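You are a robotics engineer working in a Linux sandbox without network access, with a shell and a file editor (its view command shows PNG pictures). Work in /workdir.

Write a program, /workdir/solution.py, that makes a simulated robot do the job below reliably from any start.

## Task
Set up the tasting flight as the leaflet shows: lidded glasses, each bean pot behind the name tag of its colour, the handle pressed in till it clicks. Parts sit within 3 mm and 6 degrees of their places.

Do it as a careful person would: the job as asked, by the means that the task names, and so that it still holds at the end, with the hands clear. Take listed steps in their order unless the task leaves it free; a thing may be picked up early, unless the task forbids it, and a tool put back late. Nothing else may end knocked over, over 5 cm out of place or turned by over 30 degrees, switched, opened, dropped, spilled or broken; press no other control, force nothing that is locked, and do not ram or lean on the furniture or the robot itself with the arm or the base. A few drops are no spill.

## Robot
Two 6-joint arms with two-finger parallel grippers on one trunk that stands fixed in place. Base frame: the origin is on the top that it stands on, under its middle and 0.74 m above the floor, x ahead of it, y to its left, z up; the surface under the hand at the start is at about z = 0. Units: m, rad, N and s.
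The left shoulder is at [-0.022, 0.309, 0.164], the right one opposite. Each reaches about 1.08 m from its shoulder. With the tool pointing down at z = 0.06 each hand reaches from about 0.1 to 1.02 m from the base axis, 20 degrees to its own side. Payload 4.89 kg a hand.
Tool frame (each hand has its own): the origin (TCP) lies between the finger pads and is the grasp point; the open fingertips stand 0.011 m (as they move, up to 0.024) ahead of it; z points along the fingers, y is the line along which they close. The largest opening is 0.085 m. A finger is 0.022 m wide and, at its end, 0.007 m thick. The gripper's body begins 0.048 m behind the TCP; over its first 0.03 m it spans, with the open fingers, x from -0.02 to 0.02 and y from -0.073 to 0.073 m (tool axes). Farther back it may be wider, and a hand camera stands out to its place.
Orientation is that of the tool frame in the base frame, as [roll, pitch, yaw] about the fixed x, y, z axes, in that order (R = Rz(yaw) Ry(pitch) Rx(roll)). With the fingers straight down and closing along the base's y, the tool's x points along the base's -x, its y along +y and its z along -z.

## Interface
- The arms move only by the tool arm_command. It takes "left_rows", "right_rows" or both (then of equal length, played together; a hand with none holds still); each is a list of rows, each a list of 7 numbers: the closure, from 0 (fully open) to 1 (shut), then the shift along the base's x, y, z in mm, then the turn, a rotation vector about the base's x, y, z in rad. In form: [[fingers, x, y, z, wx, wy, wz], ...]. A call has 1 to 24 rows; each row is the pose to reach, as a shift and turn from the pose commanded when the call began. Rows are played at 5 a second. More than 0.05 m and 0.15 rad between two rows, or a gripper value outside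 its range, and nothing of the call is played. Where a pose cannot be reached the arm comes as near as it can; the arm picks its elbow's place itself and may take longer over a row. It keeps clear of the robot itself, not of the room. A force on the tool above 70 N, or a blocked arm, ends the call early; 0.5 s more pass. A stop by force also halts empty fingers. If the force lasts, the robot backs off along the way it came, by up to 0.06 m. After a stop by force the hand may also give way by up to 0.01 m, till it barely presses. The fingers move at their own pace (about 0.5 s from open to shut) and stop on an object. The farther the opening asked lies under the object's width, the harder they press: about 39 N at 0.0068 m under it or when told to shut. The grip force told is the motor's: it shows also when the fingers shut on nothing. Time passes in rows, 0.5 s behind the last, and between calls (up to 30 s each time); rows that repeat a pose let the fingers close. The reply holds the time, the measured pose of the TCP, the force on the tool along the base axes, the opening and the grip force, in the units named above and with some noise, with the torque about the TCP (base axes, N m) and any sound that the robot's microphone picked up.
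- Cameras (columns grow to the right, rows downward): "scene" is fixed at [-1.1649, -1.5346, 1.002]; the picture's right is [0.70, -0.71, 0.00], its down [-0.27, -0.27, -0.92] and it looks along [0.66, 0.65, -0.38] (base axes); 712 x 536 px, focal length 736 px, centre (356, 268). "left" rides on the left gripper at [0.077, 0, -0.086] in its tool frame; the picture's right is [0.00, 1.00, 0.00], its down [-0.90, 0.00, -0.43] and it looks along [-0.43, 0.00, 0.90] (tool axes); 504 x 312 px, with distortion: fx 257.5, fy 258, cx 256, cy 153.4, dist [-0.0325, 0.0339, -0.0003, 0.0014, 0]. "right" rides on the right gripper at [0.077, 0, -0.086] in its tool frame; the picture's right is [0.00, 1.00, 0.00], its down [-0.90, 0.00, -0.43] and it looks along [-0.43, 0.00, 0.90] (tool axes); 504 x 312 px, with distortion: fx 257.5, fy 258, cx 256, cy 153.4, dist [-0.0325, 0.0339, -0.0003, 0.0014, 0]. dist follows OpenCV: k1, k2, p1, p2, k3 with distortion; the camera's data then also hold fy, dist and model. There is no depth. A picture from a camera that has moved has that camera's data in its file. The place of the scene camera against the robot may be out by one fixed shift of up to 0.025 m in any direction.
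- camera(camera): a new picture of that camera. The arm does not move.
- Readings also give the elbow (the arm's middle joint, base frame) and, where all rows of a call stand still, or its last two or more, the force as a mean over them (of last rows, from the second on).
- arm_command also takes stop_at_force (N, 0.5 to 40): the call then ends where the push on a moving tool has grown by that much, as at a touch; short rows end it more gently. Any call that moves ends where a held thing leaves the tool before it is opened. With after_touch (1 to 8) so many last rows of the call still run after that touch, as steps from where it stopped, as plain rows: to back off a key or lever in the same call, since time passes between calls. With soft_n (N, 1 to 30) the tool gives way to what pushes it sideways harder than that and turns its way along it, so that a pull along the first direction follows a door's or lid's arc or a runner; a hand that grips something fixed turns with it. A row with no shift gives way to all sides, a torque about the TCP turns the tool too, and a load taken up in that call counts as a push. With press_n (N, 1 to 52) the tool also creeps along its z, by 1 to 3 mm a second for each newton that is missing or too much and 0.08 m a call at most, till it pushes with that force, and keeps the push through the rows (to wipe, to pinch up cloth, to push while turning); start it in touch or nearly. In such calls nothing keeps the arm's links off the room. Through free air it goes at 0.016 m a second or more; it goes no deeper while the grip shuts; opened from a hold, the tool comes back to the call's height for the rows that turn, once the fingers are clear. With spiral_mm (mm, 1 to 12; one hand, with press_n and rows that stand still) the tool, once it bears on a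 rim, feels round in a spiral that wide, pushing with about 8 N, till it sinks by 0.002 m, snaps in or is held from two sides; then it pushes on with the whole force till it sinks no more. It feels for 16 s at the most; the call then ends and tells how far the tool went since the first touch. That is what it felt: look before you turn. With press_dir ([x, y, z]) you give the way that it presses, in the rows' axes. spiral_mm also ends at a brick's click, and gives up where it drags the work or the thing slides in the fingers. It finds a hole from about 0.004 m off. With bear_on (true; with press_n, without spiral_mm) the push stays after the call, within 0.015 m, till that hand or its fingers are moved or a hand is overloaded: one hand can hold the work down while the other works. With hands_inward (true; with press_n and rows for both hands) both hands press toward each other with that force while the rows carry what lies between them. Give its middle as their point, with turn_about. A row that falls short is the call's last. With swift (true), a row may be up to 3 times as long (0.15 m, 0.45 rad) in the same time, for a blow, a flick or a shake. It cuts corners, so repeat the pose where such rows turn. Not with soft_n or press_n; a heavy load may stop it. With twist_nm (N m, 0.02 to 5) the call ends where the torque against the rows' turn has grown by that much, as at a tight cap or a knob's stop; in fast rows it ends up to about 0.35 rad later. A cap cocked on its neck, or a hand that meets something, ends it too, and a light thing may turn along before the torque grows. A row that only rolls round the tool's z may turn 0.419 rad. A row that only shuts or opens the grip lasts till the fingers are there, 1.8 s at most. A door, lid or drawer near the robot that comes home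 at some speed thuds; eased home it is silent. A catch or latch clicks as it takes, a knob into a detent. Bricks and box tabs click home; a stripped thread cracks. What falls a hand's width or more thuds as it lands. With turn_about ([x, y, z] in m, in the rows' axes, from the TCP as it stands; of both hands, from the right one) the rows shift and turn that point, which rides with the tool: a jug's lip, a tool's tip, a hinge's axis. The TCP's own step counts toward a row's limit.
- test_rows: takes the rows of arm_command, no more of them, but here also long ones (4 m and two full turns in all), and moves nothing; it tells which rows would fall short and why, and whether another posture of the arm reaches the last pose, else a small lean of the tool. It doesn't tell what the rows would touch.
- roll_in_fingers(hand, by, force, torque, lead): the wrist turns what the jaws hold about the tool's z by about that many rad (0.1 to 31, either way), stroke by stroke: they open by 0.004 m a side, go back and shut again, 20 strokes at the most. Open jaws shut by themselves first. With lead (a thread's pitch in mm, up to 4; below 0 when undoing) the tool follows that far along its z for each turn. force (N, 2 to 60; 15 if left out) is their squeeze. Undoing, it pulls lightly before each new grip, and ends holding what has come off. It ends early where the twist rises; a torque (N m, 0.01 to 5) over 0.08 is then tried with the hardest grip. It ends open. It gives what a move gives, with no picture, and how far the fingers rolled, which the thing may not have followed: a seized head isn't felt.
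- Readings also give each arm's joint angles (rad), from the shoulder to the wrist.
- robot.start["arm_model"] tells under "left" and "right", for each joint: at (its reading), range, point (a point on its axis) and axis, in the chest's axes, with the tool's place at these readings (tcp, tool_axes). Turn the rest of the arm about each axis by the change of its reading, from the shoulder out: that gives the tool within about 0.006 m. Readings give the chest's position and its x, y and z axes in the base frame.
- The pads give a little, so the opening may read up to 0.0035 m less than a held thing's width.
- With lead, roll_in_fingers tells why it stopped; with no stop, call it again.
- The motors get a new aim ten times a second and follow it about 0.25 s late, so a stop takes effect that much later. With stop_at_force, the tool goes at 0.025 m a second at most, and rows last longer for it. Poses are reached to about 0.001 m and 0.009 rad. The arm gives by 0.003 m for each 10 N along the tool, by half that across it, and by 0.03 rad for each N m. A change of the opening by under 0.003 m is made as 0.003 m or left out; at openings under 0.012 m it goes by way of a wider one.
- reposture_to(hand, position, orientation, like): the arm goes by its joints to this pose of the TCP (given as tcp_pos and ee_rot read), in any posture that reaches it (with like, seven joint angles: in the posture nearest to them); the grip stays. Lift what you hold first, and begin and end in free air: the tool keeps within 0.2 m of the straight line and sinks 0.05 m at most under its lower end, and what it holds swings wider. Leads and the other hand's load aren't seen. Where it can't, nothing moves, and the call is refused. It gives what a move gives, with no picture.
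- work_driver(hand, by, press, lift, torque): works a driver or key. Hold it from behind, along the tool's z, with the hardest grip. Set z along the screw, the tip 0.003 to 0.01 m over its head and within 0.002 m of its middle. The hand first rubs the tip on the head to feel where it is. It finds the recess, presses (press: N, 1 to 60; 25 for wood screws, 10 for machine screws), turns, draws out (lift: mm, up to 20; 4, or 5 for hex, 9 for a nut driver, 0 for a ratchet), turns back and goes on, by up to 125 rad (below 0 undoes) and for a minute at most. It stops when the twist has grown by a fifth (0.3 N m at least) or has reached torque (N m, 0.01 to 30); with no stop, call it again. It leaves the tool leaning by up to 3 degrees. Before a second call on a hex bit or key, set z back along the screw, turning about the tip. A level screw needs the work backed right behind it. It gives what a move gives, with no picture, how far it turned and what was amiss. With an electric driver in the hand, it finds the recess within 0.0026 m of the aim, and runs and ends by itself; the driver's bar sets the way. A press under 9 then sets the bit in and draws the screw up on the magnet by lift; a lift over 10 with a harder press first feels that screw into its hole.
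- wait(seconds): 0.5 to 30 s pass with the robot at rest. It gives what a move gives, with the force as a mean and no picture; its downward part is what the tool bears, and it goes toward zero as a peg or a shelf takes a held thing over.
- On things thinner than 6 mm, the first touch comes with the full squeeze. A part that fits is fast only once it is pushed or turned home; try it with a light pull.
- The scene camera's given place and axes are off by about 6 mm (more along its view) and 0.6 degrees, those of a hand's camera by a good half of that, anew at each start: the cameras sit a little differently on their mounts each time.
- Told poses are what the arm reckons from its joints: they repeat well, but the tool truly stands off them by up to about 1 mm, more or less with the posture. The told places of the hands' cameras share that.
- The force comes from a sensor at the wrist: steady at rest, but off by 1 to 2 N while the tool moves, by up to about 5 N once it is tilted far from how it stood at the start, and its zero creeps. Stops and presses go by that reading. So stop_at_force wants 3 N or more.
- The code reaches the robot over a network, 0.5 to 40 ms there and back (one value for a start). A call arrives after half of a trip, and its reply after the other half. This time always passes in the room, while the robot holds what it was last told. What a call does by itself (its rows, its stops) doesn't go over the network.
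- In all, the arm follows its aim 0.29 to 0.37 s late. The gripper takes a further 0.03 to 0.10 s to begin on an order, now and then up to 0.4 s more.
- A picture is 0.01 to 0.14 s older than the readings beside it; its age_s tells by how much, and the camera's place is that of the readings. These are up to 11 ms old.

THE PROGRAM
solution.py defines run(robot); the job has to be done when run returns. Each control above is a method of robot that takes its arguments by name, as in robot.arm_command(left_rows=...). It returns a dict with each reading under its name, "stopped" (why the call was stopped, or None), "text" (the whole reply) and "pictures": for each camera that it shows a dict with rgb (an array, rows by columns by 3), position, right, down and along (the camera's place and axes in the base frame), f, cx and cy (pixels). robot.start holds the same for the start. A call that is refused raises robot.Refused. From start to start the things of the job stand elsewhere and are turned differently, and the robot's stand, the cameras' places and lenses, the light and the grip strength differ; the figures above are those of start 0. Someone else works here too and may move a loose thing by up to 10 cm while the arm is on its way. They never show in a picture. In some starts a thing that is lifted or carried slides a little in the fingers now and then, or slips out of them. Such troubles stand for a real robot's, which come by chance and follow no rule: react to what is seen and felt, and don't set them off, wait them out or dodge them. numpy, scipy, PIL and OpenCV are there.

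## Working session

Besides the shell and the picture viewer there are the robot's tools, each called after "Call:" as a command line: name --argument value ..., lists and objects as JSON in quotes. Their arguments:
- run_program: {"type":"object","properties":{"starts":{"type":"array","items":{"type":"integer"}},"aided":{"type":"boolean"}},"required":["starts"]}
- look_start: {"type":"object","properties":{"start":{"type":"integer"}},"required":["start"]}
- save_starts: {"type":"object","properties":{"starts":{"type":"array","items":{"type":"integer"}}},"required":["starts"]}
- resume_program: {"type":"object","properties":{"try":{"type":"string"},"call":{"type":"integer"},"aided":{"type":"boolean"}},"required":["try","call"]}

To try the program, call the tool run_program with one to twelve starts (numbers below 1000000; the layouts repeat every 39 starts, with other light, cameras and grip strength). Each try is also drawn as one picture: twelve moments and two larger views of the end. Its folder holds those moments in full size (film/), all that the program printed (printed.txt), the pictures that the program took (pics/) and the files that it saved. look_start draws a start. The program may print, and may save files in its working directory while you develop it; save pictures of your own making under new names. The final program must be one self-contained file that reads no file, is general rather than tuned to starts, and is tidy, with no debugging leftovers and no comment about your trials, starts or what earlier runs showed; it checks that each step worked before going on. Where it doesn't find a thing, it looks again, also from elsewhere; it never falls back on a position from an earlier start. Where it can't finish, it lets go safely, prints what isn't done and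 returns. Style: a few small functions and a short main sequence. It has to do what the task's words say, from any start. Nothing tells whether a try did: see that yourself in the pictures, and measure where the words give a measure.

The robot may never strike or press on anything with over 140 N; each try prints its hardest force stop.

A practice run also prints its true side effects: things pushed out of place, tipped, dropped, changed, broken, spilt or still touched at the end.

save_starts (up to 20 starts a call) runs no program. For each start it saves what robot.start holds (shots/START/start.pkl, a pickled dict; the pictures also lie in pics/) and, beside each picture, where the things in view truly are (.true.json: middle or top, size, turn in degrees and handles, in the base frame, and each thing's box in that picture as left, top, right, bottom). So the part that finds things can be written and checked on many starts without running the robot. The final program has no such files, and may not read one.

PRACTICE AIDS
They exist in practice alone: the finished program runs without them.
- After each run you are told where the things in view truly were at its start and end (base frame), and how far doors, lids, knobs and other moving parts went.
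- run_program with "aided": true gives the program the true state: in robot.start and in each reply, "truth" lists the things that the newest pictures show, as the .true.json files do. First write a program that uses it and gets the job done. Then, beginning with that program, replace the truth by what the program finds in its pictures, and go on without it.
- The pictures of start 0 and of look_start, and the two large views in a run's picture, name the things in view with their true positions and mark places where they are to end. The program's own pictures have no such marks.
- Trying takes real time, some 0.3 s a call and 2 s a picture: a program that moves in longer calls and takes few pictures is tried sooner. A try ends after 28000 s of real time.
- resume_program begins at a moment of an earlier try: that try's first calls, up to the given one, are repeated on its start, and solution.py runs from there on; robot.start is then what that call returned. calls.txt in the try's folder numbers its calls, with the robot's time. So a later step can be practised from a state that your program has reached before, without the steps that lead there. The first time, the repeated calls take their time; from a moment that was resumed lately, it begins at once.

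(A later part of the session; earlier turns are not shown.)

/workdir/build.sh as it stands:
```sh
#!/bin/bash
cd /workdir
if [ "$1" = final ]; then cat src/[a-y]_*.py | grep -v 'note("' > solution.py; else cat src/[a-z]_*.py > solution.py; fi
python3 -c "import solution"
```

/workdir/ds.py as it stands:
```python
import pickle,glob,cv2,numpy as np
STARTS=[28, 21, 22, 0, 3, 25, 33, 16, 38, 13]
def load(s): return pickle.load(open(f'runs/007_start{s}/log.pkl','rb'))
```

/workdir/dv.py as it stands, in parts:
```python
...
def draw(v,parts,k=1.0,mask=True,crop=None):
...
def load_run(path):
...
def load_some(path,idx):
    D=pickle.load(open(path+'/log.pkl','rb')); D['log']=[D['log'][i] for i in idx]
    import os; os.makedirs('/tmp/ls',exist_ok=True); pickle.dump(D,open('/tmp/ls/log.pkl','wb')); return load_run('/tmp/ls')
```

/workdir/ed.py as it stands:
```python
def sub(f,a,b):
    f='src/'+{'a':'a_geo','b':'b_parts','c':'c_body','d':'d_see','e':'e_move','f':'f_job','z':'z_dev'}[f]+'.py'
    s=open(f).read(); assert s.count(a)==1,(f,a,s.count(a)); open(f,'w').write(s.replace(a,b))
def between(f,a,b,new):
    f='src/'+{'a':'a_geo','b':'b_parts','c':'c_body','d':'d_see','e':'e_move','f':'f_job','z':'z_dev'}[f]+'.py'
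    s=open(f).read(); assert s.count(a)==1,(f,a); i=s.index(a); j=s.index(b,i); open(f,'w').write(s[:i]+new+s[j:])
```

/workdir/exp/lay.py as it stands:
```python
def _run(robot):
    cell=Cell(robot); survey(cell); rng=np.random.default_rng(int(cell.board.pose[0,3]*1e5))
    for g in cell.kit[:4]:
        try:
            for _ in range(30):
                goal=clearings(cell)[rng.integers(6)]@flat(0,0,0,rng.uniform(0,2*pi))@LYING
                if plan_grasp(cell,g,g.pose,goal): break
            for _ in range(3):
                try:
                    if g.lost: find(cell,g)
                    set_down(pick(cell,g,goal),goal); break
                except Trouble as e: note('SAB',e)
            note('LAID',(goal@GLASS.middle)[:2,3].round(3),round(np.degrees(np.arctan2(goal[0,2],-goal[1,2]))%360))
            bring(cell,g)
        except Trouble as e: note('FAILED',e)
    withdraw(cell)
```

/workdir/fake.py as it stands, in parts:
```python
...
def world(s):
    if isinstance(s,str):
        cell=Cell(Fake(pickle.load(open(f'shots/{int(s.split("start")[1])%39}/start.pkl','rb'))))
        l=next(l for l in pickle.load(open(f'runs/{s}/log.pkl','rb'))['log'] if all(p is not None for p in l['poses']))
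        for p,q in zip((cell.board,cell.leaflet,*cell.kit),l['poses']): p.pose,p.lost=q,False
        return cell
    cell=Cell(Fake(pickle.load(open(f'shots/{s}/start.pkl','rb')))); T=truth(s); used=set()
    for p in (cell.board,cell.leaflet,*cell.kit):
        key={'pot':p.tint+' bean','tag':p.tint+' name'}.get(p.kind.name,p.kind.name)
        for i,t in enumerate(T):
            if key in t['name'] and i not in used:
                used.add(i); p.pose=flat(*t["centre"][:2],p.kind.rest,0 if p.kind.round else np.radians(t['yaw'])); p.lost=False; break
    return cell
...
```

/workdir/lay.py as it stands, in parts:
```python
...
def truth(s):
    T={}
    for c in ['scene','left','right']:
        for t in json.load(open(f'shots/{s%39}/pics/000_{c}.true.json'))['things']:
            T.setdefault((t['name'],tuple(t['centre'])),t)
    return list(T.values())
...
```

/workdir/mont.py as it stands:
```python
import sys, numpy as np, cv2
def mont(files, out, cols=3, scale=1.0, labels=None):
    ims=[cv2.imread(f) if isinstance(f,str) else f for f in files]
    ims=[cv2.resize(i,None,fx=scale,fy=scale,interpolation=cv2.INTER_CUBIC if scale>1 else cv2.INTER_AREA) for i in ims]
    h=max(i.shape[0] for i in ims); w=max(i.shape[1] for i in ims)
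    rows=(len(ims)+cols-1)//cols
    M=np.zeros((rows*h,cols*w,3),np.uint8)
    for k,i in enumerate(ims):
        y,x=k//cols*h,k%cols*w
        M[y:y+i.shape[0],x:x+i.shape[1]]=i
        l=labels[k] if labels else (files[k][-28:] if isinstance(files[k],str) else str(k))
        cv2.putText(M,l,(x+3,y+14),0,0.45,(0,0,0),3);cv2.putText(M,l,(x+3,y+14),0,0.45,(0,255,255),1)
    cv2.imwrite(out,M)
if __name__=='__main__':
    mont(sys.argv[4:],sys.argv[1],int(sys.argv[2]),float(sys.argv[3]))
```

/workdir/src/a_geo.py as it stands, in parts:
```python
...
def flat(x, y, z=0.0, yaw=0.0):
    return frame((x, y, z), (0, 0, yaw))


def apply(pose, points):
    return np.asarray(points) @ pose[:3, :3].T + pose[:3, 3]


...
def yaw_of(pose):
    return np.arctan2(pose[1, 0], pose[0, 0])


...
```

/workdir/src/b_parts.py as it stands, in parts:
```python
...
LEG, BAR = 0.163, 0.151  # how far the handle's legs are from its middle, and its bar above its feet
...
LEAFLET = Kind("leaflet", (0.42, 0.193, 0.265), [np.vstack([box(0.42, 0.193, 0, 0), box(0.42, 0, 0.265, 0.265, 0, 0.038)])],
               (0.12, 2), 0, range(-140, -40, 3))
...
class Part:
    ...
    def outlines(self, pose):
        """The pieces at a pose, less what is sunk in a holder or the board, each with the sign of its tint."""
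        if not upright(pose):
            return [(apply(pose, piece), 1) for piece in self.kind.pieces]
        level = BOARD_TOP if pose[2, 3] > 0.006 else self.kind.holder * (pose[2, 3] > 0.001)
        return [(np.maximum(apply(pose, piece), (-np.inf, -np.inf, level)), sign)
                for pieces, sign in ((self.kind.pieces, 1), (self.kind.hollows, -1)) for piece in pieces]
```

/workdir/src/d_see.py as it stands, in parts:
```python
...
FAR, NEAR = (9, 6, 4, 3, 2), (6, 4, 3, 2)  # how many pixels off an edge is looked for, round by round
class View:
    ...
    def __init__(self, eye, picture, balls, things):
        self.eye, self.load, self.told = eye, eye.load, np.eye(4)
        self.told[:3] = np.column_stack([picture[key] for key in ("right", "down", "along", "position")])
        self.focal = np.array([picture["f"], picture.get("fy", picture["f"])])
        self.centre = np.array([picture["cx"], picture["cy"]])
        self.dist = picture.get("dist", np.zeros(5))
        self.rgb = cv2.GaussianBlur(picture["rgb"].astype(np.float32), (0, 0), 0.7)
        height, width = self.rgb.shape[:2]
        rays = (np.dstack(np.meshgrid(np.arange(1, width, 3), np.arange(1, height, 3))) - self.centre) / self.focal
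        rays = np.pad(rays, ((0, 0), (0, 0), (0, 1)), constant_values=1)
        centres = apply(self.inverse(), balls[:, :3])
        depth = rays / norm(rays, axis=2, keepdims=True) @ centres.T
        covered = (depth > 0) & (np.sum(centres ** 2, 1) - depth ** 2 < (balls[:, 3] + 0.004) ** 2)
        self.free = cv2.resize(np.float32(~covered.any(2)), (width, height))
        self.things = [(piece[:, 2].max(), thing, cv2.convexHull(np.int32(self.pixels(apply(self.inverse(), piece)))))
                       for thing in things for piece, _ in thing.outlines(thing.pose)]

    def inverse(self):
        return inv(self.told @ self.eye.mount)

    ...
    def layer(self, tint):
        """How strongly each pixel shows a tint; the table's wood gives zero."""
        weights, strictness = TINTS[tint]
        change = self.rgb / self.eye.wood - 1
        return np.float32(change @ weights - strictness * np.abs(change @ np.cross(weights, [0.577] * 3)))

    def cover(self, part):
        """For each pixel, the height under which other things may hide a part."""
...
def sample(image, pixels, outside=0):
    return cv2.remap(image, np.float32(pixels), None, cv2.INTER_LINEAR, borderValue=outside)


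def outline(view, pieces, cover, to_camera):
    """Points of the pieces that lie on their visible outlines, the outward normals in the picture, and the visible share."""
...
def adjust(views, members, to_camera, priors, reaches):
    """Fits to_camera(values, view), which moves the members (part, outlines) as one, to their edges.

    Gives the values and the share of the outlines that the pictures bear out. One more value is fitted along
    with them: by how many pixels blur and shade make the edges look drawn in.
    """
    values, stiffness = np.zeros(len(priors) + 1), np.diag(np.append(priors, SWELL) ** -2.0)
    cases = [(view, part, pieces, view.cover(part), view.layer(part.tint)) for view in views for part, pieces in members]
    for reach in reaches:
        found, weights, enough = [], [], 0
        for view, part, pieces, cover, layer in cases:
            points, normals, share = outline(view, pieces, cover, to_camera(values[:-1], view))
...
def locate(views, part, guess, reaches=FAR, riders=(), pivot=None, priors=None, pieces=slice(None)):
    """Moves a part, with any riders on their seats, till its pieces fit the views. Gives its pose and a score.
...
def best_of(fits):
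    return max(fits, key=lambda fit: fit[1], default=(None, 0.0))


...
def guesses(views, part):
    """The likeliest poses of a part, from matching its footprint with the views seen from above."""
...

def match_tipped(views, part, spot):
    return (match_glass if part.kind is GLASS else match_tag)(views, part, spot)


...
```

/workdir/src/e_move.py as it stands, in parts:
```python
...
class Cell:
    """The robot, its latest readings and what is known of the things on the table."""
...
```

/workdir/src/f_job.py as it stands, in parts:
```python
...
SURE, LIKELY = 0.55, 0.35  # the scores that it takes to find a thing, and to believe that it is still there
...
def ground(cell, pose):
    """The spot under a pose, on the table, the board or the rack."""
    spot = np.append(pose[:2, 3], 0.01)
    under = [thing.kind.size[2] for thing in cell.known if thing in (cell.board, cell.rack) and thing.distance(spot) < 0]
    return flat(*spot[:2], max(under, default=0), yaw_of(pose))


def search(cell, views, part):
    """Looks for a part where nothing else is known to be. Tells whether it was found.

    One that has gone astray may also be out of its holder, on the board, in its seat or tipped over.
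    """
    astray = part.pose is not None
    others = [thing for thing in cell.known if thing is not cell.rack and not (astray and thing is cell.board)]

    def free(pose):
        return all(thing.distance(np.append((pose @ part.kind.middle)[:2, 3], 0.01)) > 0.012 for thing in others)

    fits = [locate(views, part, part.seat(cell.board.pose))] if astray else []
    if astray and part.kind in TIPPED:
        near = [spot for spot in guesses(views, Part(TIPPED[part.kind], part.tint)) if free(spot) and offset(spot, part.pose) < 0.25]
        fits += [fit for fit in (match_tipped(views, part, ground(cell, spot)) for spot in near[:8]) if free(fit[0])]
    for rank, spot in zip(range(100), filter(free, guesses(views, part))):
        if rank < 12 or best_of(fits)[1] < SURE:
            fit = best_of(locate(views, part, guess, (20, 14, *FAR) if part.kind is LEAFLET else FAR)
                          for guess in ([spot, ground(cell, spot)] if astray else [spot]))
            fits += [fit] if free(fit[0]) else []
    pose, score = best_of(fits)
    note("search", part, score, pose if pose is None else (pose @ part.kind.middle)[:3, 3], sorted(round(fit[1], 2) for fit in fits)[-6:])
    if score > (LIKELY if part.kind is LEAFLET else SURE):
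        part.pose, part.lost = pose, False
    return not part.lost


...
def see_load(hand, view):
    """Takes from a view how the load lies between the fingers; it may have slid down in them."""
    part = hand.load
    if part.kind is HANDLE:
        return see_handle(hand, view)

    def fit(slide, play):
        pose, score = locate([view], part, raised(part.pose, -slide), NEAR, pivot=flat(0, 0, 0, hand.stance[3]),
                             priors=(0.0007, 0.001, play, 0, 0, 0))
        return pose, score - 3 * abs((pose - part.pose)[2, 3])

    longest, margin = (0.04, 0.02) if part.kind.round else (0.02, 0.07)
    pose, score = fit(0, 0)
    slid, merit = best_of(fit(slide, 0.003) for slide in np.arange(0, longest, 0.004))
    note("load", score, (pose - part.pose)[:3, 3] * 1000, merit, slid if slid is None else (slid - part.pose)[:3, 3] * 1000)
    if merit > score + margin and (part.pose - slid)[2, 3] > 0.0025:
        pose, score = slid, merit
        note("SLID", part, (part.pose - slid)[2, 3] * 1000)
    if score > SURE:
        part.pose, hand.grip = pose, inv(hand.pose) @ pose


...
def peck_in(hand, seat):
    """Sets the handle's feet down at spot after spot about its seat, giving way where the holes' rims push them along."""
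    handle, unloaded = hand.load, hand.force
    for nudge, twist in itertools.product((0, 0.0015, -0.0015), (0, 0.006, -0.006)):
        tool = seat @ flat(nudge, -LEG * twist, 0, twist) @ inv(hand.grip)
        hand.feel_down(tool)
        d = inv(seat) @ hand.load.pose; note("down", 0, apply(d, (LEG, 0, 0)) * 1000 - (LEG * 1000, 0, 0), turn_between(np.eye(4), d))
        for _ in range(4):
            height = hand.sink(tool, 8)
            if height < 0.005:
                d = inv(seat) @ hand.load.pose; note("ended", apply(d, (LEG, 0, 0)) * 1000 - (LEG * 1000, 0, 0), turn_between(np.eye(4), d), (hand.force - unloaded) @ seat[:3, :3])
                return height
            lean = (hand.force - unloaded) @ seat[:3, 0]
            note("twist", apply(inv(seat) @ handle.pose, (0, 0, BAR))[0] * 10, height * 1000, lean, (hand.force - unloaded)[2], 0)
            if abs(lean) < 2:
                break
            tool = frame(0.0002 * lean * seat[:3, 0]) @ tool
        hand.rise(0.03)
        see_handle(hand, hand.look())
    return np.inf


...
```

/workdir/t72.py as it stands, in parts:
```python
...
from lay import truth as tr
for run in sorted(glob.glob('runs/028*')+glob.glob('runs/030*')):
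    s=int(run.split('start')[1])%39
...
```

```bash
cd /workdir && cat > t75.py <<'E'
from dv import *
T=[];seen=set()
for run in sorted(glob.glob('runs/03[012]*')+glob.glob('runs/028*')):
    s=int(run.split('start')[1])%39
    if s in seen: continue
    V=load_some(run,range(16)); L=V[-1].P[1]
    if L.pose is None: print(run,'no leaflet'); continue
    seen.add(s)
    st=pickle.load(open(f'shots/{s}/start.pkl','rb'))['pictures']['scene']
    u,w=np.meshgrid(np.linspace(-.21,.21,300),np.linspace(1,0,210))
    P=apply(L.pose,np.dstack([u,-.0965+w*.1345,w*.265]))
    R=np.array([st[k] for k in('right','down','along')]); q=(P-st['position'])@R.T
    px=q[...,:2]/q[...,2:]*st['f']+[st['cx'],st['cy']]
    im=cv2.remap(st['rgb'],np.float32(px),None,cv2.INTER_CUBIC)[...,::-1]
    T.append(cv2.putText(cv2.resize(im,(220,154)),str(s),(2,14),0,.5,(0,0,255),2))
print(len(T)); T+=[T[0]*0]*(-len(T)%7)
cv2.imwrite('v/a75.png',np.vstack([np.hstack(T[i:i+7]) for i in range(0,len(T),7)]))
E
python3 t75.py
```

```text
31
```

View /workdir/v/a75.png

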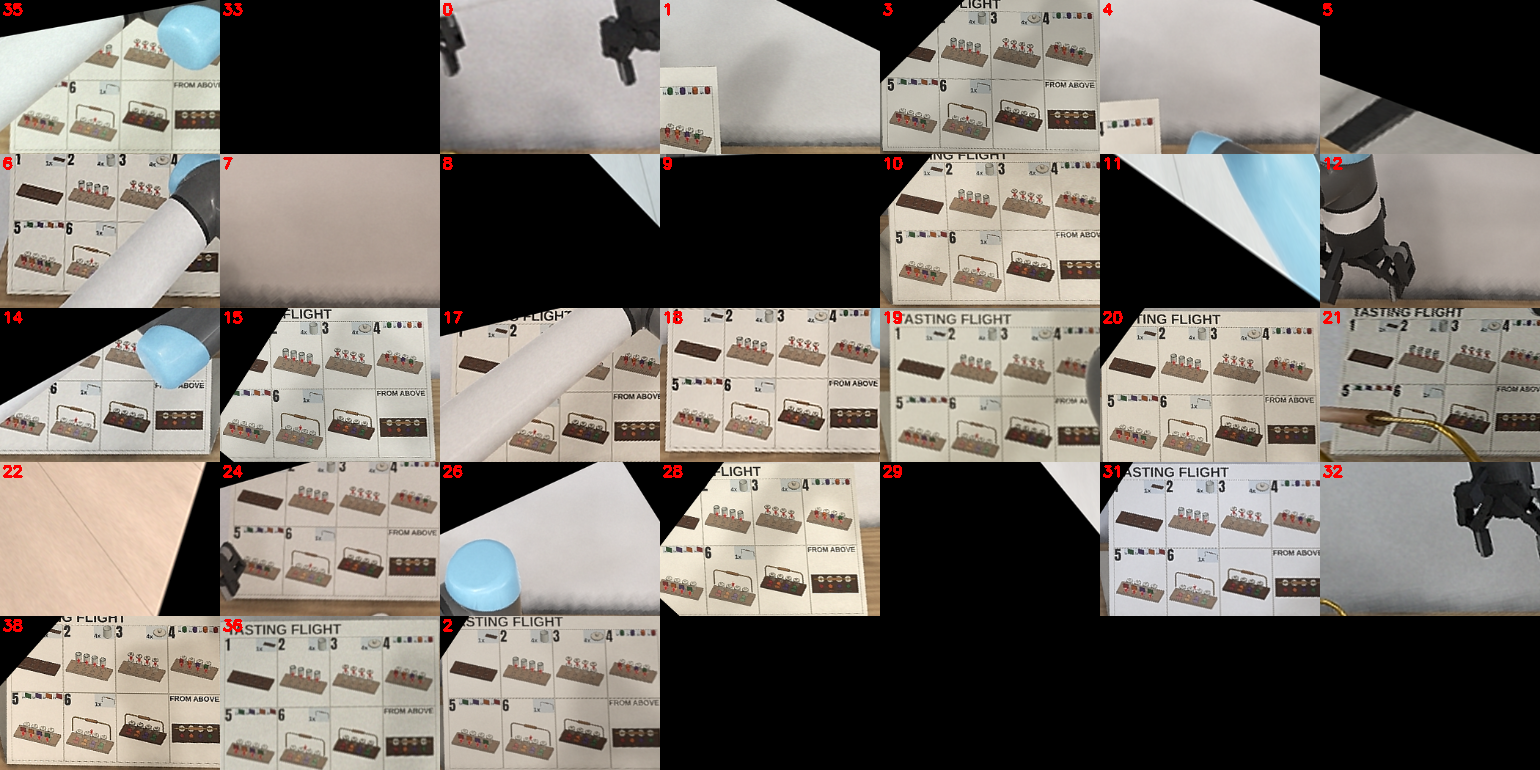

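```bash
cd /workdir && grep -H "leaflet" runs/0{28,30,31,32}*/notes.txt | sed 's/runs.//; s/.notes.txt//; s/search leaflet//' | cut -c1-150; python3 -c "
from lay import truth
for s in range(39):
    L=[t for t in truth(s) if 'leaflet' in t['name']]
    if L: print(s,L[0]['centre'],L[0]['yaw'],end=' | ')"
```

```text
028_start113:[75 p14]  0.763 [0.6695 0.4643 0.1325] [(0.32), (0.38), (0.52), (0.58), (0.58), (0.76)]
028_start150:[74 p14]  0.857 [-0.1555 -0.2312  0.1325] [(0.52), (0.59), (0.65), (0.85), (0.85), (0.86)]
028_start39:[73 p14]  0.744 [0.8744 0.0008 0.1325] [(0.2), (0.23), (0.32), (0.53), (0.53), (0.74)]
028_start40:[71 p14]  0.917 [0.8717 0.019  0.1325] [(0.49), (0.58), (0.65), (0.69), (0.73), (0.92)]
028_start42:[73 p14]  0.639 [0.5854 0.3121 0.1325] [(0.36), (0.4), (0.42), (0.43), (0.44), (0.64)]
028_start43:[77 p14]  0.862 [ 0.8984 -0.0386  0.1325] [(0.37), (0.39), (0.41), (0.62), (0.68), (0.86)]
028_start44:[75 p14]  0.74 [ 0.7071 -0.6822  0.1325] [(0.34), (0.41), (0.46), (0.47), (0.73), (0.74)]
028_start45:[73 p14]  0.739 [0.6455 0.4054 0.1325] [(0.36), (0.46), (0.49), (0.5), (0.58), (0.74)]
028_start46:[73 p14]  0.73 [ 0.9213 -0.005   0.1325] [(0.24), (0.25), (0.56), (0.57), (0.69), (0.73)]
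028_start47:[74 p14]  0.638 [-0.1424  0.2053  0.1325] [(0.2), (0.61), (0.62), (0.62), (0.62), (0.64)]
030_start48:[73 p14]  0.966 [-0.1176  0.2766  0.1325] [(0.38), (0.7), (0.7), (0.85), (0.96), (0.97)]
030_start49:[76 p14]  0.681 [0.6284 0.28   0.1325] [(0.17), (0.19), (0.23), (0.27), (0.28), (0.68)]
030_start50:[73 p14]  0.962 [-0.1182 -0.2695  0.1325] [(0.4), (0.71), (0.78), (0.82), (0.83), (0.96)]
030_start51:[75 p14]  0.766 [0.8533 0.0169 0.1325] [(0.18), (0.27), (0.32), (0.57), (0.59), (0.77)]
030_start53:[75 p14]  0.731 [0.6821 0.3515 0.1325] [(0.13), (0.14), (0.32), (0.5), (0.55), (0.73)]
030_start54:[76 p14]  0.677 [0.6096 0.34   0.1325] [(0.31), (0.41), (0.45), (0.5), (0.57), (0.68)]
030_start56:[75 p14]  0.661 [0.6559 0.3211 0.1325] [(0.32), (0.32), (0.32), (0.33), (0.62), (0.66)]
030_start57:[76 p14]  0.71 [0.6992 0.5307 0.1325] [(0.51), (0.53), (0.56), (0.64), (0.67), (0.71)]
030_start58:[76 p14]  0.682 [0.6221 0.3972 0.1325] [(0.13), (0.21), (0.22), (0.25), (0.49), (0.68)]
030_start59:[76 p14]  0.642 [0.7269 0.2524 0.1325] [(0.37), (0.37), (0.46), (0.53), (0.55), (0.64)]
031_start48:[73 p14]  0.984 [-0.1148  0.2959  0.1325] [(0.38), (0.72), (0.87), (0.9), (0.98), (0.98)]
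031_start60:[74 p14]  0.76 [0.6627 0.3715 0.1325] [(0.28), (0.3), (0.37), (0.56), (0.56), (0.76)]
031_start61:[73 p14]  0.772 [-0.156  -0.2768  0.1325] [(0.35), (0.43), (0.56), (0.74), (0.75), (0.77)]
031_start63:[74 p14]  0.709 [0.6997 0.3582 0.1325] [(0.3), (0.32), (0.45), (0.52), (0.53), (0.71)]
031_start65:[74 p14]  0.828 [ 0.8998 -0.0004  0.1325] [(0.42), (0.45), (0.51), (0.64), (0.77), (0.83)]
031_start67:[75 p14]  0.768 [0.6439 0.3595 0.1325] [(0.42), (0.61), (0.63), (0.64), (0.75), (0.77)]
031_start68:[74 p14]  0.813 [-0.1017  0.3306  0.1325] [(0.48), (0.51), (0.66), (0.76), (0.79), (0.81)]
031_start70:[74 p14]  0.712 [0.6916 0.4526 0.1325] [(0.34), (0.34), (0.34), (0.61), (0.64), (0.71)]
031_start71:[76 p14]  0.755 [ 0.9206 -0.0082  0.1325] [(0.33), (0.47), (0.49), (0.64), (0.65), (0.76)]
031_start77:[75 p14]  0.685 [0.7222 0.2414 0.1325] [(0.13), (0.24), (0.27), (0.42), (0.63), (0.68)]
032_start100:[75 p14]  0.907 [-0.1546 -0.291   0.1325] [(0.53), (0.71), (0.75), (0.81), (0.9), (0.91)]
032_start61:[73 p14]  0.762 [-0.1561 -0.2726  0.1325] [(0.34), (0.59), (0.73), (0.73), (0.75), (0.76)]
032_start75:[75 p14]  0.655 [0.7421 0.4514 0.1325] [(0.36), (0.46), (0.47), (0.56), (0.64), (0.65)]
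032_start78:[74 p14]  0.654 [ 0.8732 -0.0079  0.1325] [(0.18), (0.24), (0.33), (0.52), (0.53), (0.65)]
032_start79:[76 p14]  0.887 [0.8717 0.008  0.1325] [(0.58), (0.6), (0.61), (0.65), (0.75), (0.89)]
032_start80:[74 p14]  0.64 [0.686  0.245  0.1325] [(0.31), (0.32), (0.32), (0.35), (0.39), (0.64)]
032_start81:[72 p14]  0.662 [0.5859 0.312  0.1325] [(0.38), (0.41), (0.42), (0.45), (0.45), (0.66)]
032_start82:[77 p14]  0.719 [ 0.9036 -0.0227  0.1325] [(0.41), (0.47), (0.53), (0.64), (0.7), (0.72)]
032_start83:[77 p14]  0.719 [0.6346 0.4756 0.1325] [(0.49), (0.49), (0.51), (0.51), (0.54), (0.72)]
032_start84:[76 p14]  0.745 [0.6463 0.4052 0.1325] [(0.32), (0.33), (0.37), (0.55), (0.58), (0.74)]
032_start85:[74 p14]  0.739 [ 0.9232 -0.0053  0.1325] [(0.22), (0.5), (0.57), (0.61), (0.65), (0.74)]
032_start86:[76 p14]  0.639 [0.7343 0.2507 0.1325] [(0.41), (0.43), (0.44), (0.46), (0.47), (0.64)]
27 [0.684, 0.295, 0.133] -94.0 | 
```

```bash
cd /workdir && cat > t76.py <<'E'
from dv import *
import sys
R={}
runs=sorted(glob.glob('runs/03[012]*')+glob.glob('runs/028*')+glob.glob('runs/024*')+glob.glob('runs/020*'))[int(sys.argv[1])::2]
for run in runs:
    V=load_some(run,range(15)); b=V[-1].P[0]; V=V[:14]; L=Part(LEAFLET,'white'); out=[]
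    for v in V: v.things=[]
    for rank,spot in enumerate(guesses(V,L)[:14]):
        p,s=locate(V,L,spot,(20,14,*FAR))
        if s>.3:
            o=[outline(v,L.outlines(p),v.cover(L),v.inverse()) for v in V]
            P=apply(inv(p),np.vstack([x[0] for x in o]))
            out.append((rank,s,*p[:2,3],np.degrees(yaw_of(p)),len(P),sum(x[2] for x in o),max(x[2] for x in o),np.mean(P[:,2]>.01),np.sum(P[:,2]>.01)))
    R[run]=np.array(out)
pickle.dump(R,open(f'/tmp/leaf{sys.argv[1]}.pkl','wb'))
E
export OMP_NUM_THREADS=1; (python3 t76.py 0 & python3 t76.py 1; wait); cat > t77.py <<'E'
import pickle,numpy as np
np.set_printoptions(suppress=True,precision=2,linewidth=200)
R={**pickle.load(open('/tmp/leaf0.pkl','rb')),**pickle.load(open('/tmp/leaf1.pkl','rb'))}
T=[];F=[]
for run,A in sorted(R.items()):
    k=(A[:,2]>.5)&(A[:,2]<.8)&(A[:,3]>.15)&(A[:,3]<.6)
    t=A[k][A[k][:,1].argmax()] if k.any() else None
    if t is None or t[1]<.62: print(run,t)
    if t is not None: T.append(t); F+=[a for a in A if np.hypot(*(a[2:4]-t[2:4]))>.03 and a[1]>t[1]-.15]
for X in (T,F): print(len(X)); print(np.percentile(X,[0,10,50,90,100],axis=0))
print(np.array(sorted(F,key=lambda a:-a[8])[:12]))
E
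python3 t77.py
```

```text
Traceback (most recent call last):
  File "/workdir/t76.py", line 6, in <module>
    V=load_some(run,range(15)); b=V[-1].P[0]; V=V[:14]; L=Part(LEAFLET,'white'); out=[]
  File "/workdir/dv.py", line 66, in load_some
    import os; os.makedirs('/tmp/ls',exist_ok=True); pickle.dump(D,open('/tmp/ls/log.pkl','wb')); return load_run('/tmp/ls')
                                                                                                         ~~~~~~~~^^^^^^^^^^^
  File "/workdir/dv.py", line 41, in load_run
    D=pickle.load(open(path+'/log.pkl','rb')); L=D['log']; V=[]
_pickle.UnpicklingError: pickle data was truncated
Traceback (most recent call last):
  File "/workdir/t77.py", line 3, in <module>
    R={**pickle.load(open('/tmp/leaf0.pkl','rb')),**pickle.load(open('/tmp/leaf1.pkl','rb'))}
                     ~~~~^^^^^^^^^^^^^^^^^^^^^^^
FileNotFoundError: [Errno 2] No such file or directory: '/tmp/leaf0.pkl'
```

```bash
cd /workdir && python3 - <<'E'
s=open('dv.py').read()
s=s.replace("os.makedirs('/tmp/ls',exist_ok=True); pickle.dump(D,open('/tmp/ls/log.pkl','wb')); return load_run('/tmp/ls')","d=f'/tmp/ls{os.getpid()}'; os.makedirs(d,exist_ok=True); pickle.dump(D,open(d+'/log.pkl','wb')); return load_run(d)")
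open('dv.py','w').write(s)
E
export OMP_NUM_THREADS=1; (python3 t76.py 0 & python3 t76.py 1; wait); python3 t77.py
```

```text
runs/020_start55 [   1.      0.59    0.72    0.41 -105.24  584.      0.92    0.43    0.23  132.  ]
runs/020_start69 [  2.     0.57   0.72   0.32 -93.9  585.     0.78   0.28   0.25 148.  ]
runs/020_start72 [  9.     0.35   0.73   0.26 -95.03 368.     0.71   0.33   0.43 157.  ]
runs/020_start73 [  1.     0.56   0.51   0.34 -73.99 697.     1.07   0.61   0.39 272.  ]
runs/020_start76 [  1.     0.58   0.65   0.25 -80.21 764.     1.14   0.49   0.46 355.  ]
runs/024_start111 [ 12.     0.39   0.73   0.26 -95.68 360.     0.69   0.33   0.44 157.  ]
runs/024_start115 [  1.     0.59   0.65   0.25 -80.29 744.     1.1    0.49   0.45 337.  ]
runs/024_start94 [   1.      0.62    0.72    0.41 -105.03  526.      0.84    0.38    0.22  118.  ]
runs/028_start150 [  5.     0.49   0.73   0.19 -95.58 330.     0.63   0.28   0.41 136.  ]
runs/028_start39 [  0.     0.54   0.56   0.35 -89.23 893.     1.24   0.64   0.41 365.  ]
runs/028_start46 [  1.     0.58   0.62   0.29 -75.5  896.     1.23   0.58   0.49 443.  ]
runs/030_start51 None
runs/032_start78 [  2.     0.59   0.55   0.47 -89.18 500.     0.79   0.44   0.38 191.  ]
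runs/032_start85 [  1.     0.62   0.62   0.29 -75.5  921.     1.25   0.58   0.49 455.  ]
57
[[   0.      0.35    0.51    0.19 -119.67  216.      0.4     0.14    0.07   24.  ]
 [   0.      0.57    0.58    0.25 -103.53  319.6     0.55    0.28    0.18   61.4 ]
 [   1.      0.69    0.67    0.34  -89.05  522.      0.8     0.43    0.31  157.  ]
 [   2.      0.77    0.73    0.48  -76.51  776.      1.15    0.58    0.42  326.4 ]
 [  12.      0.87    0.77    0.53  -73.9   921.      1.25    0.64    0.49  455.  ]]
132
[[   0.      0.32   -0.17   -0.77 -120.05   73.      0.07    0.04    0.      0.  ]
 [   2.      0.46   -0.16   -0.39  -99.92  128.1     0.1     0.05    0.      0.  ]
 [   5.      0.66    0.61    0.1   -92.65  189.      0.28    0.14    0.05    8.5 ]
 [  11.      0.85    0.89    0.59  -78.76  373.7     0.63    0.31    0.3    99.  ]
 [  13.      0.98    0.92    0.73  -74.86  883.      1.23    0.64    0.4   353.  ]]
[[   2.      0.58   -0.13    0.41  -97.08  171.      0.14    0.06    0.4    69.  ]
 [   0.      0.56    0.55    0.35  -89.18  883.      1.23    0.64    0.4   353.  ]
 [   1.      0.57   -0.13    0.42  -98.    164.      0.13    0.06    0.4    65.  ]
 [   2.      0.53    0.55    0.47  -89.22  547.      0.82    0.43    0.38  207.  ]
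 [   1.      0.49    0.55    0.43  -89.19  526.      0.84    0.49    0.38  198.  ]
 [   3.      0.53    0.58    0.39  -85.26  502.      0.83    0.49    0.37  187.  ]
 [   7.      0.66   -0.11    0.46 -120.05  175.      0.12    0.06    0.35   61.  ]
 [   4.      0.52    0.72    0.15  -95.6   315.      0.6     0.25    0.33  103.  ]
 [   2.      0.6    -0.14   -0.42  -75.45  133.      0.1     0.08    0.32   43.  ]
 [   9.      0.47    0.53   -0.77 -100.38  217.      0.29    0.23    0.32   70.  ]
 [   3.      0.64    0.65    0.43  -88.2   334.      0.6     0.43    0.31  102.  ]
 [   0.      0.72    0.72    0.11  -95.44  341.      0.66    0.3     0.3   103.  ]]
```

```bash
cd /workdir && cat > t78.py <<'E'
from dv import *
R={**pickle.load(open('/tmp/leaf0.pkl','rb')),**pickle.load(open('/tmp/leaf1.pkl','rb'))}
rows=[]
for run in ('028_start39','028_start150','030_start51','030_start53'):
    A=R['runs/'+run]; k=(A[:,2]>.5)&(A[:,2]<.8)&(A[:,3]>.05); print(A[k][:,:5])
    V=load_some('runs/'+run,range(14)); L=[Part(LEAFLET,'white',0,flat(a[2],a[3],0,np.radians(a[4]))) for a in sorted(A[k],key=lambda a:-a[1])[:1]]
    for v in V: v.things=[]
    rows.append(np.hstack([draw(V[i],L,.75) for i in (2,7,8,9)]))
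cv2.imwrite('v/a78.png',np.vstack(rows))
E
python3 t78.py
```

```text
[[  0.       0.5435   0.5554   0.3548 -89.2257]
 [  2.       0.5344   0.5539   0.4658 -89.2178]
 [  3.       0.3336   0.5536   0.551  -89.3869]]
[[  2.       0.846    0.7174   0.1026 -95.6029]
 [  5.       0.4875   0.726    0.1868 -95.5786]
 [  9.       0.8262   0.6736   0.6438 -92.6314]]
[]
[[  0.       0.6854   0.6824   0.3511 -88.1404]
 [  1.       0.6848   0.6824   0.3511 -88.1395]
 [  5.       0.5203   0.675    0.6089 -88.4953]
 [  8.       0.5617   0.6774   0.5094 -88.279 ]]
```

View /workdir/v/a78.png

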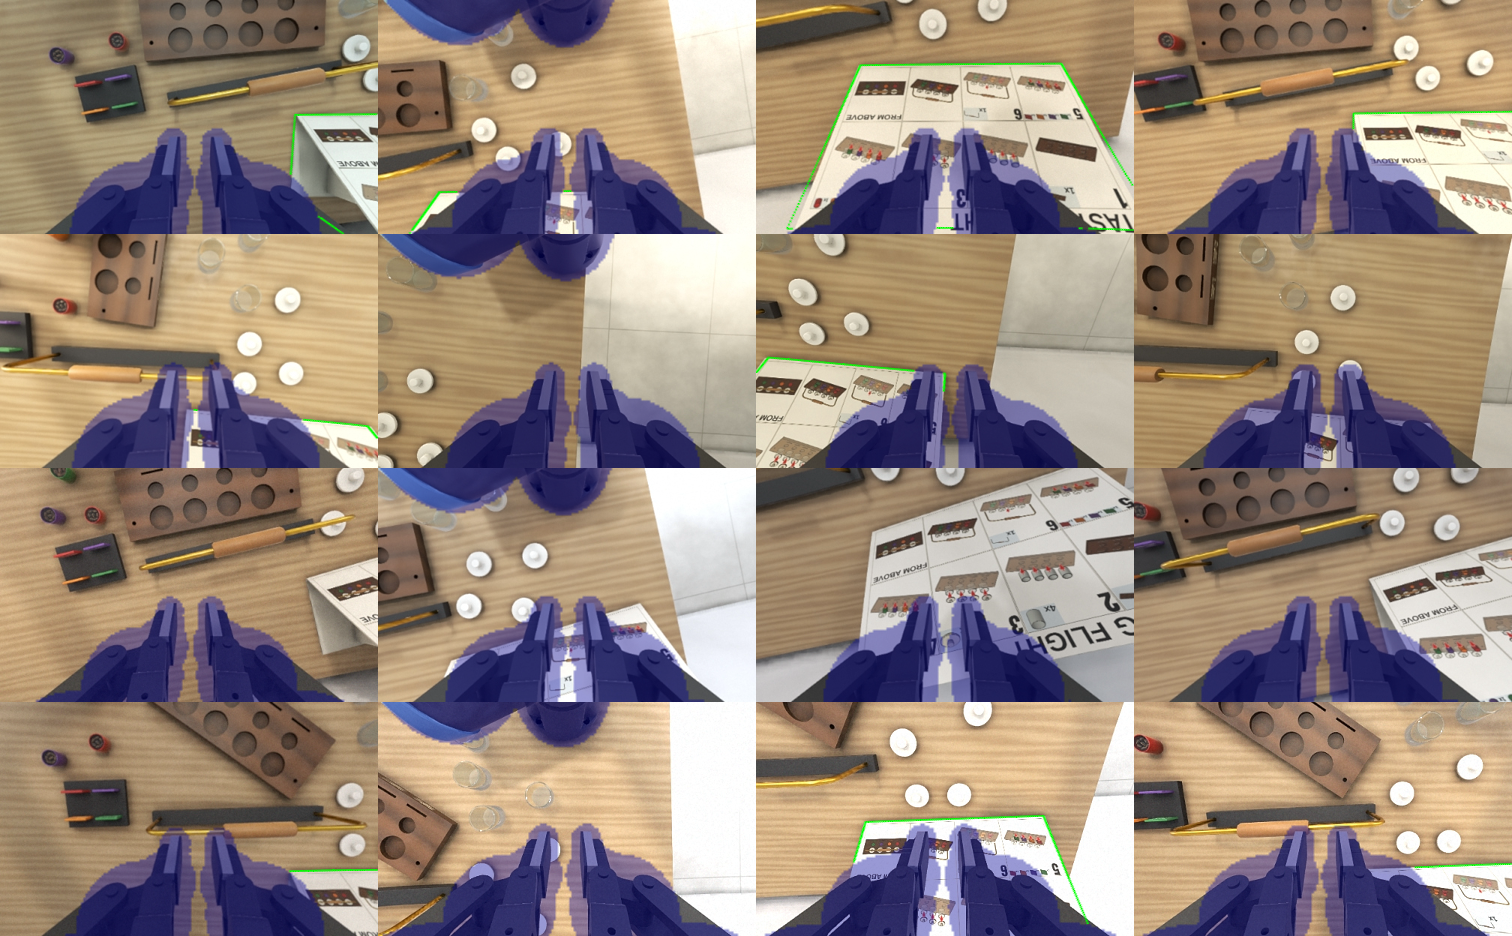

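```bash
cd /workdir && cat > t76.py <<'E'
from dv import *
import sys
R={}
runs=sorted(glob.glob('runs/03[012]*')+glob.glob('runs/028*')+glob.glob('runs/024*')+glob.glob('runs/020*'))[int(sys.argv[1])::2]
for run in runs:
    V=load_some(run,range(14)); L=Part(LEAFLET,'white'); out=[]
    for v in V: v.things=[]
    t0=time.time()
    for rank,spot in enumerate(guesses(V,L)[:40]):
        p,s=locate(V,L,spot,(20,14,*FAR))
        if s>.2:
            e=[locate(V,L,p@flat(x,0),(2,))[1] for x in (-.02,.02)]
            n=sum(len(outline(v,L.outlines(p),v.cover(L),v.inverse())[0]) for v in V)
            out.append((rank,s,*p[:2,3],np.degrees(yaw_of(p)),s-max(e),s-np.mean(e),n))
    R[run]=np.array(out)
print(time.time()-t0)
pickle.dump(R,open(f'/tmp/leaf{sys.argv[1]}.pkl','wb'))
E
export OMP_NUM_THREADS=1; (python3 t76.py 0 & python3 t76.py 1; wait); cat > t77.py <<'E'
import pickle,numpy as np
np.set_printoptions(suppress=True,precision=2,linewidth=200,formatter={'float':lambda x:f'{x:.0f}' if abs(x)>=1 or x==0 else f'{x:.2f}'})
R={**pickle.load(open('/tmp/leaf0.pkl','rb')),**pickle.load(open('/tmp/leaf1.pkl','rb'))}
for run,A in sorted(R.items(),key=lambda r:int(r[0].split('start')[1])%39):
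    t=A[A[:,5].argmax()]; o=A[np.hypot(*(A[:,2:4]-t[2:4]).T)>.04]
    print(int(run.split('start')[1])%39,t[[0,1,2,3,5,7]],o[o[:,5].argmax()][[2,3,5,7]])
E
python3 t77.py
```

```text
3.8575916290283203
3.3987960815429688
0 [19 0.30 0.62 -0.79 0.20 199] [0.56 0.35 0.15 893]
0 [32 0.41 0.73 -0.77 0.15 75] [0.55 0.35 0.14 883]
1 [0 0.47 0.13 -0.72 0.39 154] [0.30 -0.74 0.27 232]
1 [0 0.47 0.13 -0.72 0.41 150] [0.40 -0.75 0.28 220]
2 [1 0.63 0.69 0.25 0.20 809] [0.86 0.00 0.01 214]
2 [0 0.64 0.69 0.25 0.22 794] [0.80 0.28 0.03 265]
3 [1 0.40 0.14 0.72 0.28 147] [0.33 0.73 0.26 193]
3 [20 0.41 0.32 0.73 0.22 231] [0.38 0.74 0.20 230]
4 [0 0.39 0.11 -0.76 0.30 123] [0.71 0.33 0.18 556]
4 [0 0.39 0.11 -0.77 0.28 125] [0.71 0.33 0.14 558]
5 [35 0.42 0.45 -0.71 0.35 280] [0.40 -0.72 0.35 270]
5 [28 0.45 0.45 -0.71 0.36 285] [0.40 -0.72 0.34 273]
6 [0 0.73 0.65 0.41 0.15 398] [0.64 0.63 0.02 204]
6 [2 0.76 0.65 0.41 0.18 372] [0.72 0.44 0.04 249]
7 [1 0.58 0.62 0.29 0.20 896] [0.89 0.16 0.05 182]
7 [1 0.62 0.62 0.29 0.21 921] [0.55 0.55 0.07 423]
8 [2 0.62 0.74 0.25 0.23 575] [0.80 0.03 0.03 479]
8 [1 0.66 0.73 0.25 0.24 591] [0.88 0.13 0.12 238]
9 [1 0.75 0.76 0.41 0.27 274] [0.12 -0.76 0.25 124]
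9 [1 0.77 0.76 0.41 0.31 267] [0.12 -0.76 0.24 123]
10 [0 0.68 0.63 0.28 0.27 921] [0.15 -0.66 0.23 247]
11 [0 0.79 0.61 0.45 0.16 347] [0.92 0.14 0.04 142]
12 [0 0.59 0.49 0.41 0.19 812] [0.46 0.51 0.05 643]
13 [0 0.38 0.14 0.75 0.31 125] [0.40 0.76 0.27 217]
13 [24 0.42 0.40 0.76 0.29 217] [0.15 0.75 0.28 125]
14 [0 0.69 0.68 0.35 0.10 407] [0.72 0.36 0.05 323]
15 [1 0.67 0.61 0.34 0.21 751] [0.69 0.30 0.07 597]
16 [0 0.41 0.12 -0.69 0.35 154] [0.41 -0.75 0.23 239]
16 [0 0.42 0.12 -0.70 0.37 158] [0.28 -0.72 0.31 311]
17 [1 0.66 0.66 0.32 0.14 486] [0.65 0.43 0.07 334]
18 [24 0.47 0.40 -0.70 0.41 327] [0.15 -0.68 0.32 174]
19 [0 0.71 0.62 0.40 0.18 478] [0.59 0.66 0.02 252]
20 [1 0.66 0.73 0.25 0.25 646] [0.83 -0.32 0.04 181]
21 [0 0.76 0.66 0.37 0.27 499] [0.73 0.43 0.10 264]
22 [0 0.75 0.67 0.31 0.23 522] [0.63 0.63 0.05 221]
22 [0 0.76 0.67 0.31 0.22 533] [0.63 0.63 0.05 207]
22 [0 0.75 0.67 0.31 0.22 528] [0.63 0.63 0.05 223]
23 [1 0.87 0.63 0.51 0.39 371] [0.70 -0.73 0.37 120]
24 [35 0.70 0.70 0.36 0.15 398] [0.78 0.36 0.05 255]
25 [36 0.46 0.42 -0.71 0.36 279] [0.46 -0.70 0.34 312]
26 [0 0.77 0.58 0.43 0.22 415] [0.87 0.16 0.08 217]
28 [1 0.77 0.64 0.36 0.15 442] [0.66 0.66 0.12 168]
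29 [1 0.78 0.77 0.39 0.32 216] [0.79 0.49 0.04 165]
30 [0 0.34 0.13 -0.75 0.27 133] [0.27 -0.77 0.26 234]
30 [0 0.39 0.12 -0.75 0.33 128] [0.72 0.32 0.14 585]
31 [2 0.72 0.69 0.45 0.07 289] [0.70 0.34 0.03 425]
32 [0 0.73 0.57 0.48 0.23 455] [0.79 0.55 0.13 193]
33 [5 0.82 0.67 0.65 0.37 150] [0.41 0.66 0.36 349]
33 [33 0.47 0.42 0.66 0.39 325] [0.67 0.65 0.38 148]
33 [26 0.45 0.44 0.65 0.40 376] [0.67 0.64 0.35 148]
34 [4 0.64 0.51 0.34 0.19 746] [0.65 0.62 0.05 184]
34 [1 0.56 0.51 0.34 0.16 697] [0.54 0.23 0.07 1015]
35 [27 0.42 0.45 -0.70 0.37 296] [0.66 -0.68 0.37 162]
35 [28 0.46 0.44 -0.70 0.41 313] [0.66 -0.68 0.38 172]
36 [1 0.67 0.74 0.45 0.18 324] [0.13 -0.77 0.16 132]
37 [1 0.58 0.65 0.25 0.19 764] [0.55 0.69 0.06 257]
37 [1 0.59 0.65 0.25 0.19 744] [0.71 0.28 0.06 444]
38 [11 0.37 0.06 -0.73 0.25 149] [0.72 0.24 0.14 662]
```

```bash
cd /workdir && python3 - <<'E'
from ed import *
sub('d','''def match_tipped(views''','''def match_leaflet(views, leaflet, spot):
    """Fits the leaflet near a spot. Gives its pose and a score for its corners, which tell it from the table's edges."""
    pose, score = locate(views, leaflet, spot, (20, 14, *FAR))
    _, slid = best_of(locate(views, leaflet, pose @ flat(x, y), (2,)) for x, y in ((0.02, 0), (-0.02, 0), (0, 0.02), (0, -0.02)))
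    return pose, 12 * (score - slid)


def match_tipped(views''')
sub('f','''            fit = best_of(locate(views, part, guess, (20, 14, *FAR) if part.kind is LEAFLET else FAR)
                          for guess in ([spot, ground(cell, spot)] if astray else [spot]))
''','''            fit = best_of(match(views, part, guess) for guess in ([spot, ground(cell, spot)] if astray else [spot]))
''')
sub('f','''    astray = part.pose is not None
''','''    astray, match = part.pose is not None, match_leaflet if part.kind is LEAFLET else locate
''')
sub('f','if score > (LIKELY if part.kind is LEAFLET else SURE):','if score > SURE:')
sub('f','''    handle, unloaded = hand.load, hand.force
''','''    unloaded = hand.force
''')
sub('f','apply(inv(seat) @ handle.pose, (0, 0, BAR))[0] * 10','apply(inv(seat) @ hand.load.pose, (0, 0, BAR))[0] * 10')
E
./build.sh; cat > t79.py <<'E'
from dv import *
import sys,dv
R={}
runs=sorted(glob.glob('runs/03[012]*')+glob.glob('runs/028*')+glob.glob('runs/024*')+glob.glob('runs/020*')+glob.glob('runs/018*'))[int(sys.argv[1])::2]
for run in runs:
    V=load_some(run,range(15)); b=V[-1].P[0]; V=V[:14]
    for v in V: v.things=[]
    c=Cell(type('R',(),dict(start={}))()); c.board.pose,c.board.lost=b.pose,False
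    N=[]; dv.note=lambda *a:N.append(a)
    search(c,V,c.leaflet); R[run]=(c.leaflet.pose,N[-1][2])
pickle.dump(R,open(f'/tmp/leaf{sys.argv[1]}.pkl','wb'))
E
export OMP_NUM_THREADS=1; (python3 t79.py 0 & python3 t79.py 1; wait); python3 - <<'E'
import pickle,numpy as np
R={**pickle.load(open('/tmp/leaf0.pkl','rb')),**pickle.load(open('/tmp/leaf1.pkl','rb'))}
pickle.dump(R,open('leaf.pkl','wb'))
for s in range(39):
    print(s,' | '.join('NONE' if p is None else f'{p[0,3]:.2f} {p[1,3]:.2f} s{sc:.1f}' for r,(p,sc) in R.items() if int(r.split('start')[1])%39==s))
E
```

```text
0 0.56 0.35 s1.8 | 0.55 0.35 s1.7
1 0.71 0.48 s2.3 | 0.71 0.48 s2.1
2 0.69 0.25 s2.4 | 0.69 0.25 s2.7
3 0.59 0.31 s1.6 | 0.59 0.31 s1.4
4 0.71 0.33 s2.1 | 0.71 0.33 s1.6
5 0.71 -0.68 s4.0 | 0.63 0.48 s2.6
6 0.65 0.41 s1.8 | 0.65 0.41 s2.2
7 0.62 0.29 s2.4 | 0.62 0.29 s2.6
8 0.74 0.25 s2.8 | 0.73 0.25 s2.9
9 0.76 0.41 s3.3 | 0.76 0.41 s3.7
10 0.63 0.28 s3.3
11 0.61 0.45 s2.0
12 0.49 0.41 s2.3
13 0.68 0.25 s2.7 | 0.68 0.25 s2.9 | 0.68 0.25 s2.3
14 0.68 0.35 s1.2
15 0.61 0.34 s2.5
16 0.53 -0.77 s2.2 | 0.72 0.41 s2.0
17 0.66 0.32 s1.7
18 0.70 0.53 s3.3
19 0.62 0.40 s2.2
20 0.73 0.25 s3.0
21 0.66 0.37 s3.2
22 0.67 0.31 s2.7 | 0.67 0.31 s2.6 | 0.67 0.31 s2.6
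23 0.63 0.51 s4.6
24 0.70 0.36 s1.8
25 0.64 0.44 s3.1
26 0.58 0.43 s2.6
27 0.69 0.29 s3.1
28 0.64 0.36 s1.8
29 0.77 0.39 s3.8
30 0.72 0.32 s1.8 | 0.72 0.32 s1.7
31 0.69 0.45 s0.8 | 0.69 0.45 s0.9
32 0.57 0.48 s2.8 | 0.57 0.48 s3.3
33 0.67 0.65 s4.4 | 0.67 0.65 s4.5 | 0.67 0.64 s4.2
34 0.51 0.34 s2.5 | 0.51 0.34 s2.2 | 0.51 0.34 s1.9
35 0.67 0.46 s2.6 | 0.70 -0.68 s3.9 | 0.67 0.47 s2.2
36 0.74 0.45 s1.5 | 0.74 0.45 s2.2
37 0.65 0.25 s2.3 | 0.65 0.25 s2.3 | 0.65 0.25 s2.3
38 0.72 0.24 s1.7
```

```bash
cd /workdir && python3 - <<'E'
from ed import *
between('d','def match_leaflet','def match_tipped','''def match_leaflet(views, leaflet, spot):
    """Fits the leaflet near a spot; the pictures above its margin tell it from the pale floor. Gives its pose and a score."""
    pose, score = locate(views, leaflet, spot, (20, 14, *FAR))
    bands = [[(x, (z - LEAFLET.size[1]) / 2, z) for x in np.linspace(-0.2, 0.2, 60)] for z in (0.015, 0.05)]
    printed = False
    for view in views:
        pixels = view.pixels(apply(view.inverse() @ pose, bands))
        margin, pictures = sample(view.layer(leaflet.tint), pixels)
        printed |= (margin > np.maximum(2 * pictures, LEAFLET.contrast[0])) & (sample(view.free, pixels).min(0) > 0.99)
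    return pose, 3 * score * printed.mean()


''')
E
./build.sh; sed -i 's/R\[run\]=(c.leaflet.pose,N\[-1\]\[2\])/R[run]=(c.leaflet.pose,N[-1][2],max([s for p,s in F if c.leaflet.pose is None or offset(p,c.leaflet.pose)>.3],default=0))/; s/^    N=\[\];/    F.clear(); N=[];/; s/^R={}/R={}; F=[]; m0=match_leaflet; dv.match_leaflet=lambda *a:(F.append(m0(*a)),F[-1])[1]/' t79.py
export OMP_NUM_THREADS=1; (python3 t79.py 0 & python3 t79.py 1; wait); cat > t80.py <<'E'
import pickle,numpy as np
R={**pickle.load(open('/tmp/leaf0.pkl','rb')),**pickle.load(open('/tmp/leaf1.pkl','rb'))}
pickle.dump(R,open('leaf.pkl','wb'))
for s in range(39):
    print(s,' | '.join(f'NONE {sc:.2f}' if p is None else f'{p[0,3]:.2f} {p[1,3]:.2f} s{sc:.1f} f{f:.1f}' for r,(p,sc,f) in R.items() if int(r.split('start')[1])%39==s))
E
python3 t80.py
```

```text
0 0.56 0.35 s1.1 f0.2 | 0.55 0.35 s1.2 f0.2
1 0.71 0.48 s1.6 f0.2 | 0.71 0.48 s1.6 f0.0
2 0.69 0.25 s1.3 f0.1 | 0.69 0.25 s1.4 f0.2
3 0.59 0.31 s1.4 f0.1 | 0.59 0.31 s1.5 f0.0
4 0.71 0.33 s1.5 f0.1 | 0.71 0.33 s1.4 f0.1
5 0.64 0.48 s1.6 f0.0 | 0.63 0.48 s1.6 f0.0
6 0.65 0.41 s1.6 f0.2 | 0.65 0.41 s1.7 f0.0
7 0.62 0.29 s1.3 f0.1 | 0.62 0.29 s1.3 f0.2
8 0.74 0.25 s1.1 f0.1 | 0.73 0.25 s1.3 f0.2
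9 0.76 0.41 s0.8 f0.0 | 0.76 0.41 s0.8 f0.0
10 0.63 0.28 s1.6 f0.1
11 0.61 0.45 s1.7 f0.0
12 0.49 0.41 s1.2 f0.0
13 0.68 0.25 s1.6 f0.5 | 0.68 0.25 s1.6 f0.1 | 0.68 0.25 s1.4 f0.2
14 0.68 0.35 s1.4 f0.0
15 0.61 0.34 s1.5 f0.0
16 0.72 0.41 s1.3 f0.0 | 0.72 0.41 s1.0 f0.2
17 0.66 0.32 s1.5 f0.1
18 0.70 0.53 s1.5 f0.1
19 0.62 0.40 s1.6 f0.0
20 0.73 0.25 s1.6 f0.2
21 0.66 0.37 s1.7 f0.0
22 0.67 0.31 s1.6 f0.2 | 0.67 0.31 s1.7 f0.2 | 0.67 0.31 s1.6 f0.2
23 0.63 0.51 s1.9 f0.1
24 0.70 0.36 s1.4 f0.0
25 0.64 0.44 s1.6 f0.0
26 0.58 0.43 s1.7 f0.1
27 0.69 0.29 s1.8 f0.1
28 0.64 0.36 s1.8 f0.0
29 0.77 0.39 s0.8 f0.0
30 0.72 0.32 s1.6 f0.1 | 0.72 0.32 s1.5 f0.1
31 0.69 0.45 s1.5 f0.0 | 0.69 0.45 s1.6 f0.0
32 0.57 0.48 s1.6 f0.2 | 0.57 0.48 s1.7 f0.1
33 0.72 0.11 s1.5 f0.0 | 0.72 0.10 s1.8 f0.0 | 0.72 0.10 s1.9 f0.0
34 0.51 0.34 s1.3 f0.0 | 0.51 0.34 s1.4 f0.0 | 0.51 0.34 s1.2 f0.0
35 0.67 0.46 s1.8 f0.0 | 0.67 0.46 s1.8 f0.0 | 0.67 0.47 s1.8 f0.0
36 0.74 0.45 s1.2 f0.0 | 0.74 0.45 s1.1 f0.0
37 0.65 0.25 s1.4 f0.0 | 0.65 0.25 s1.5 f0.0 | 0.65 0.25 s1.3 f0.0
38 0.72 0.24 s1.4 f0.0
```

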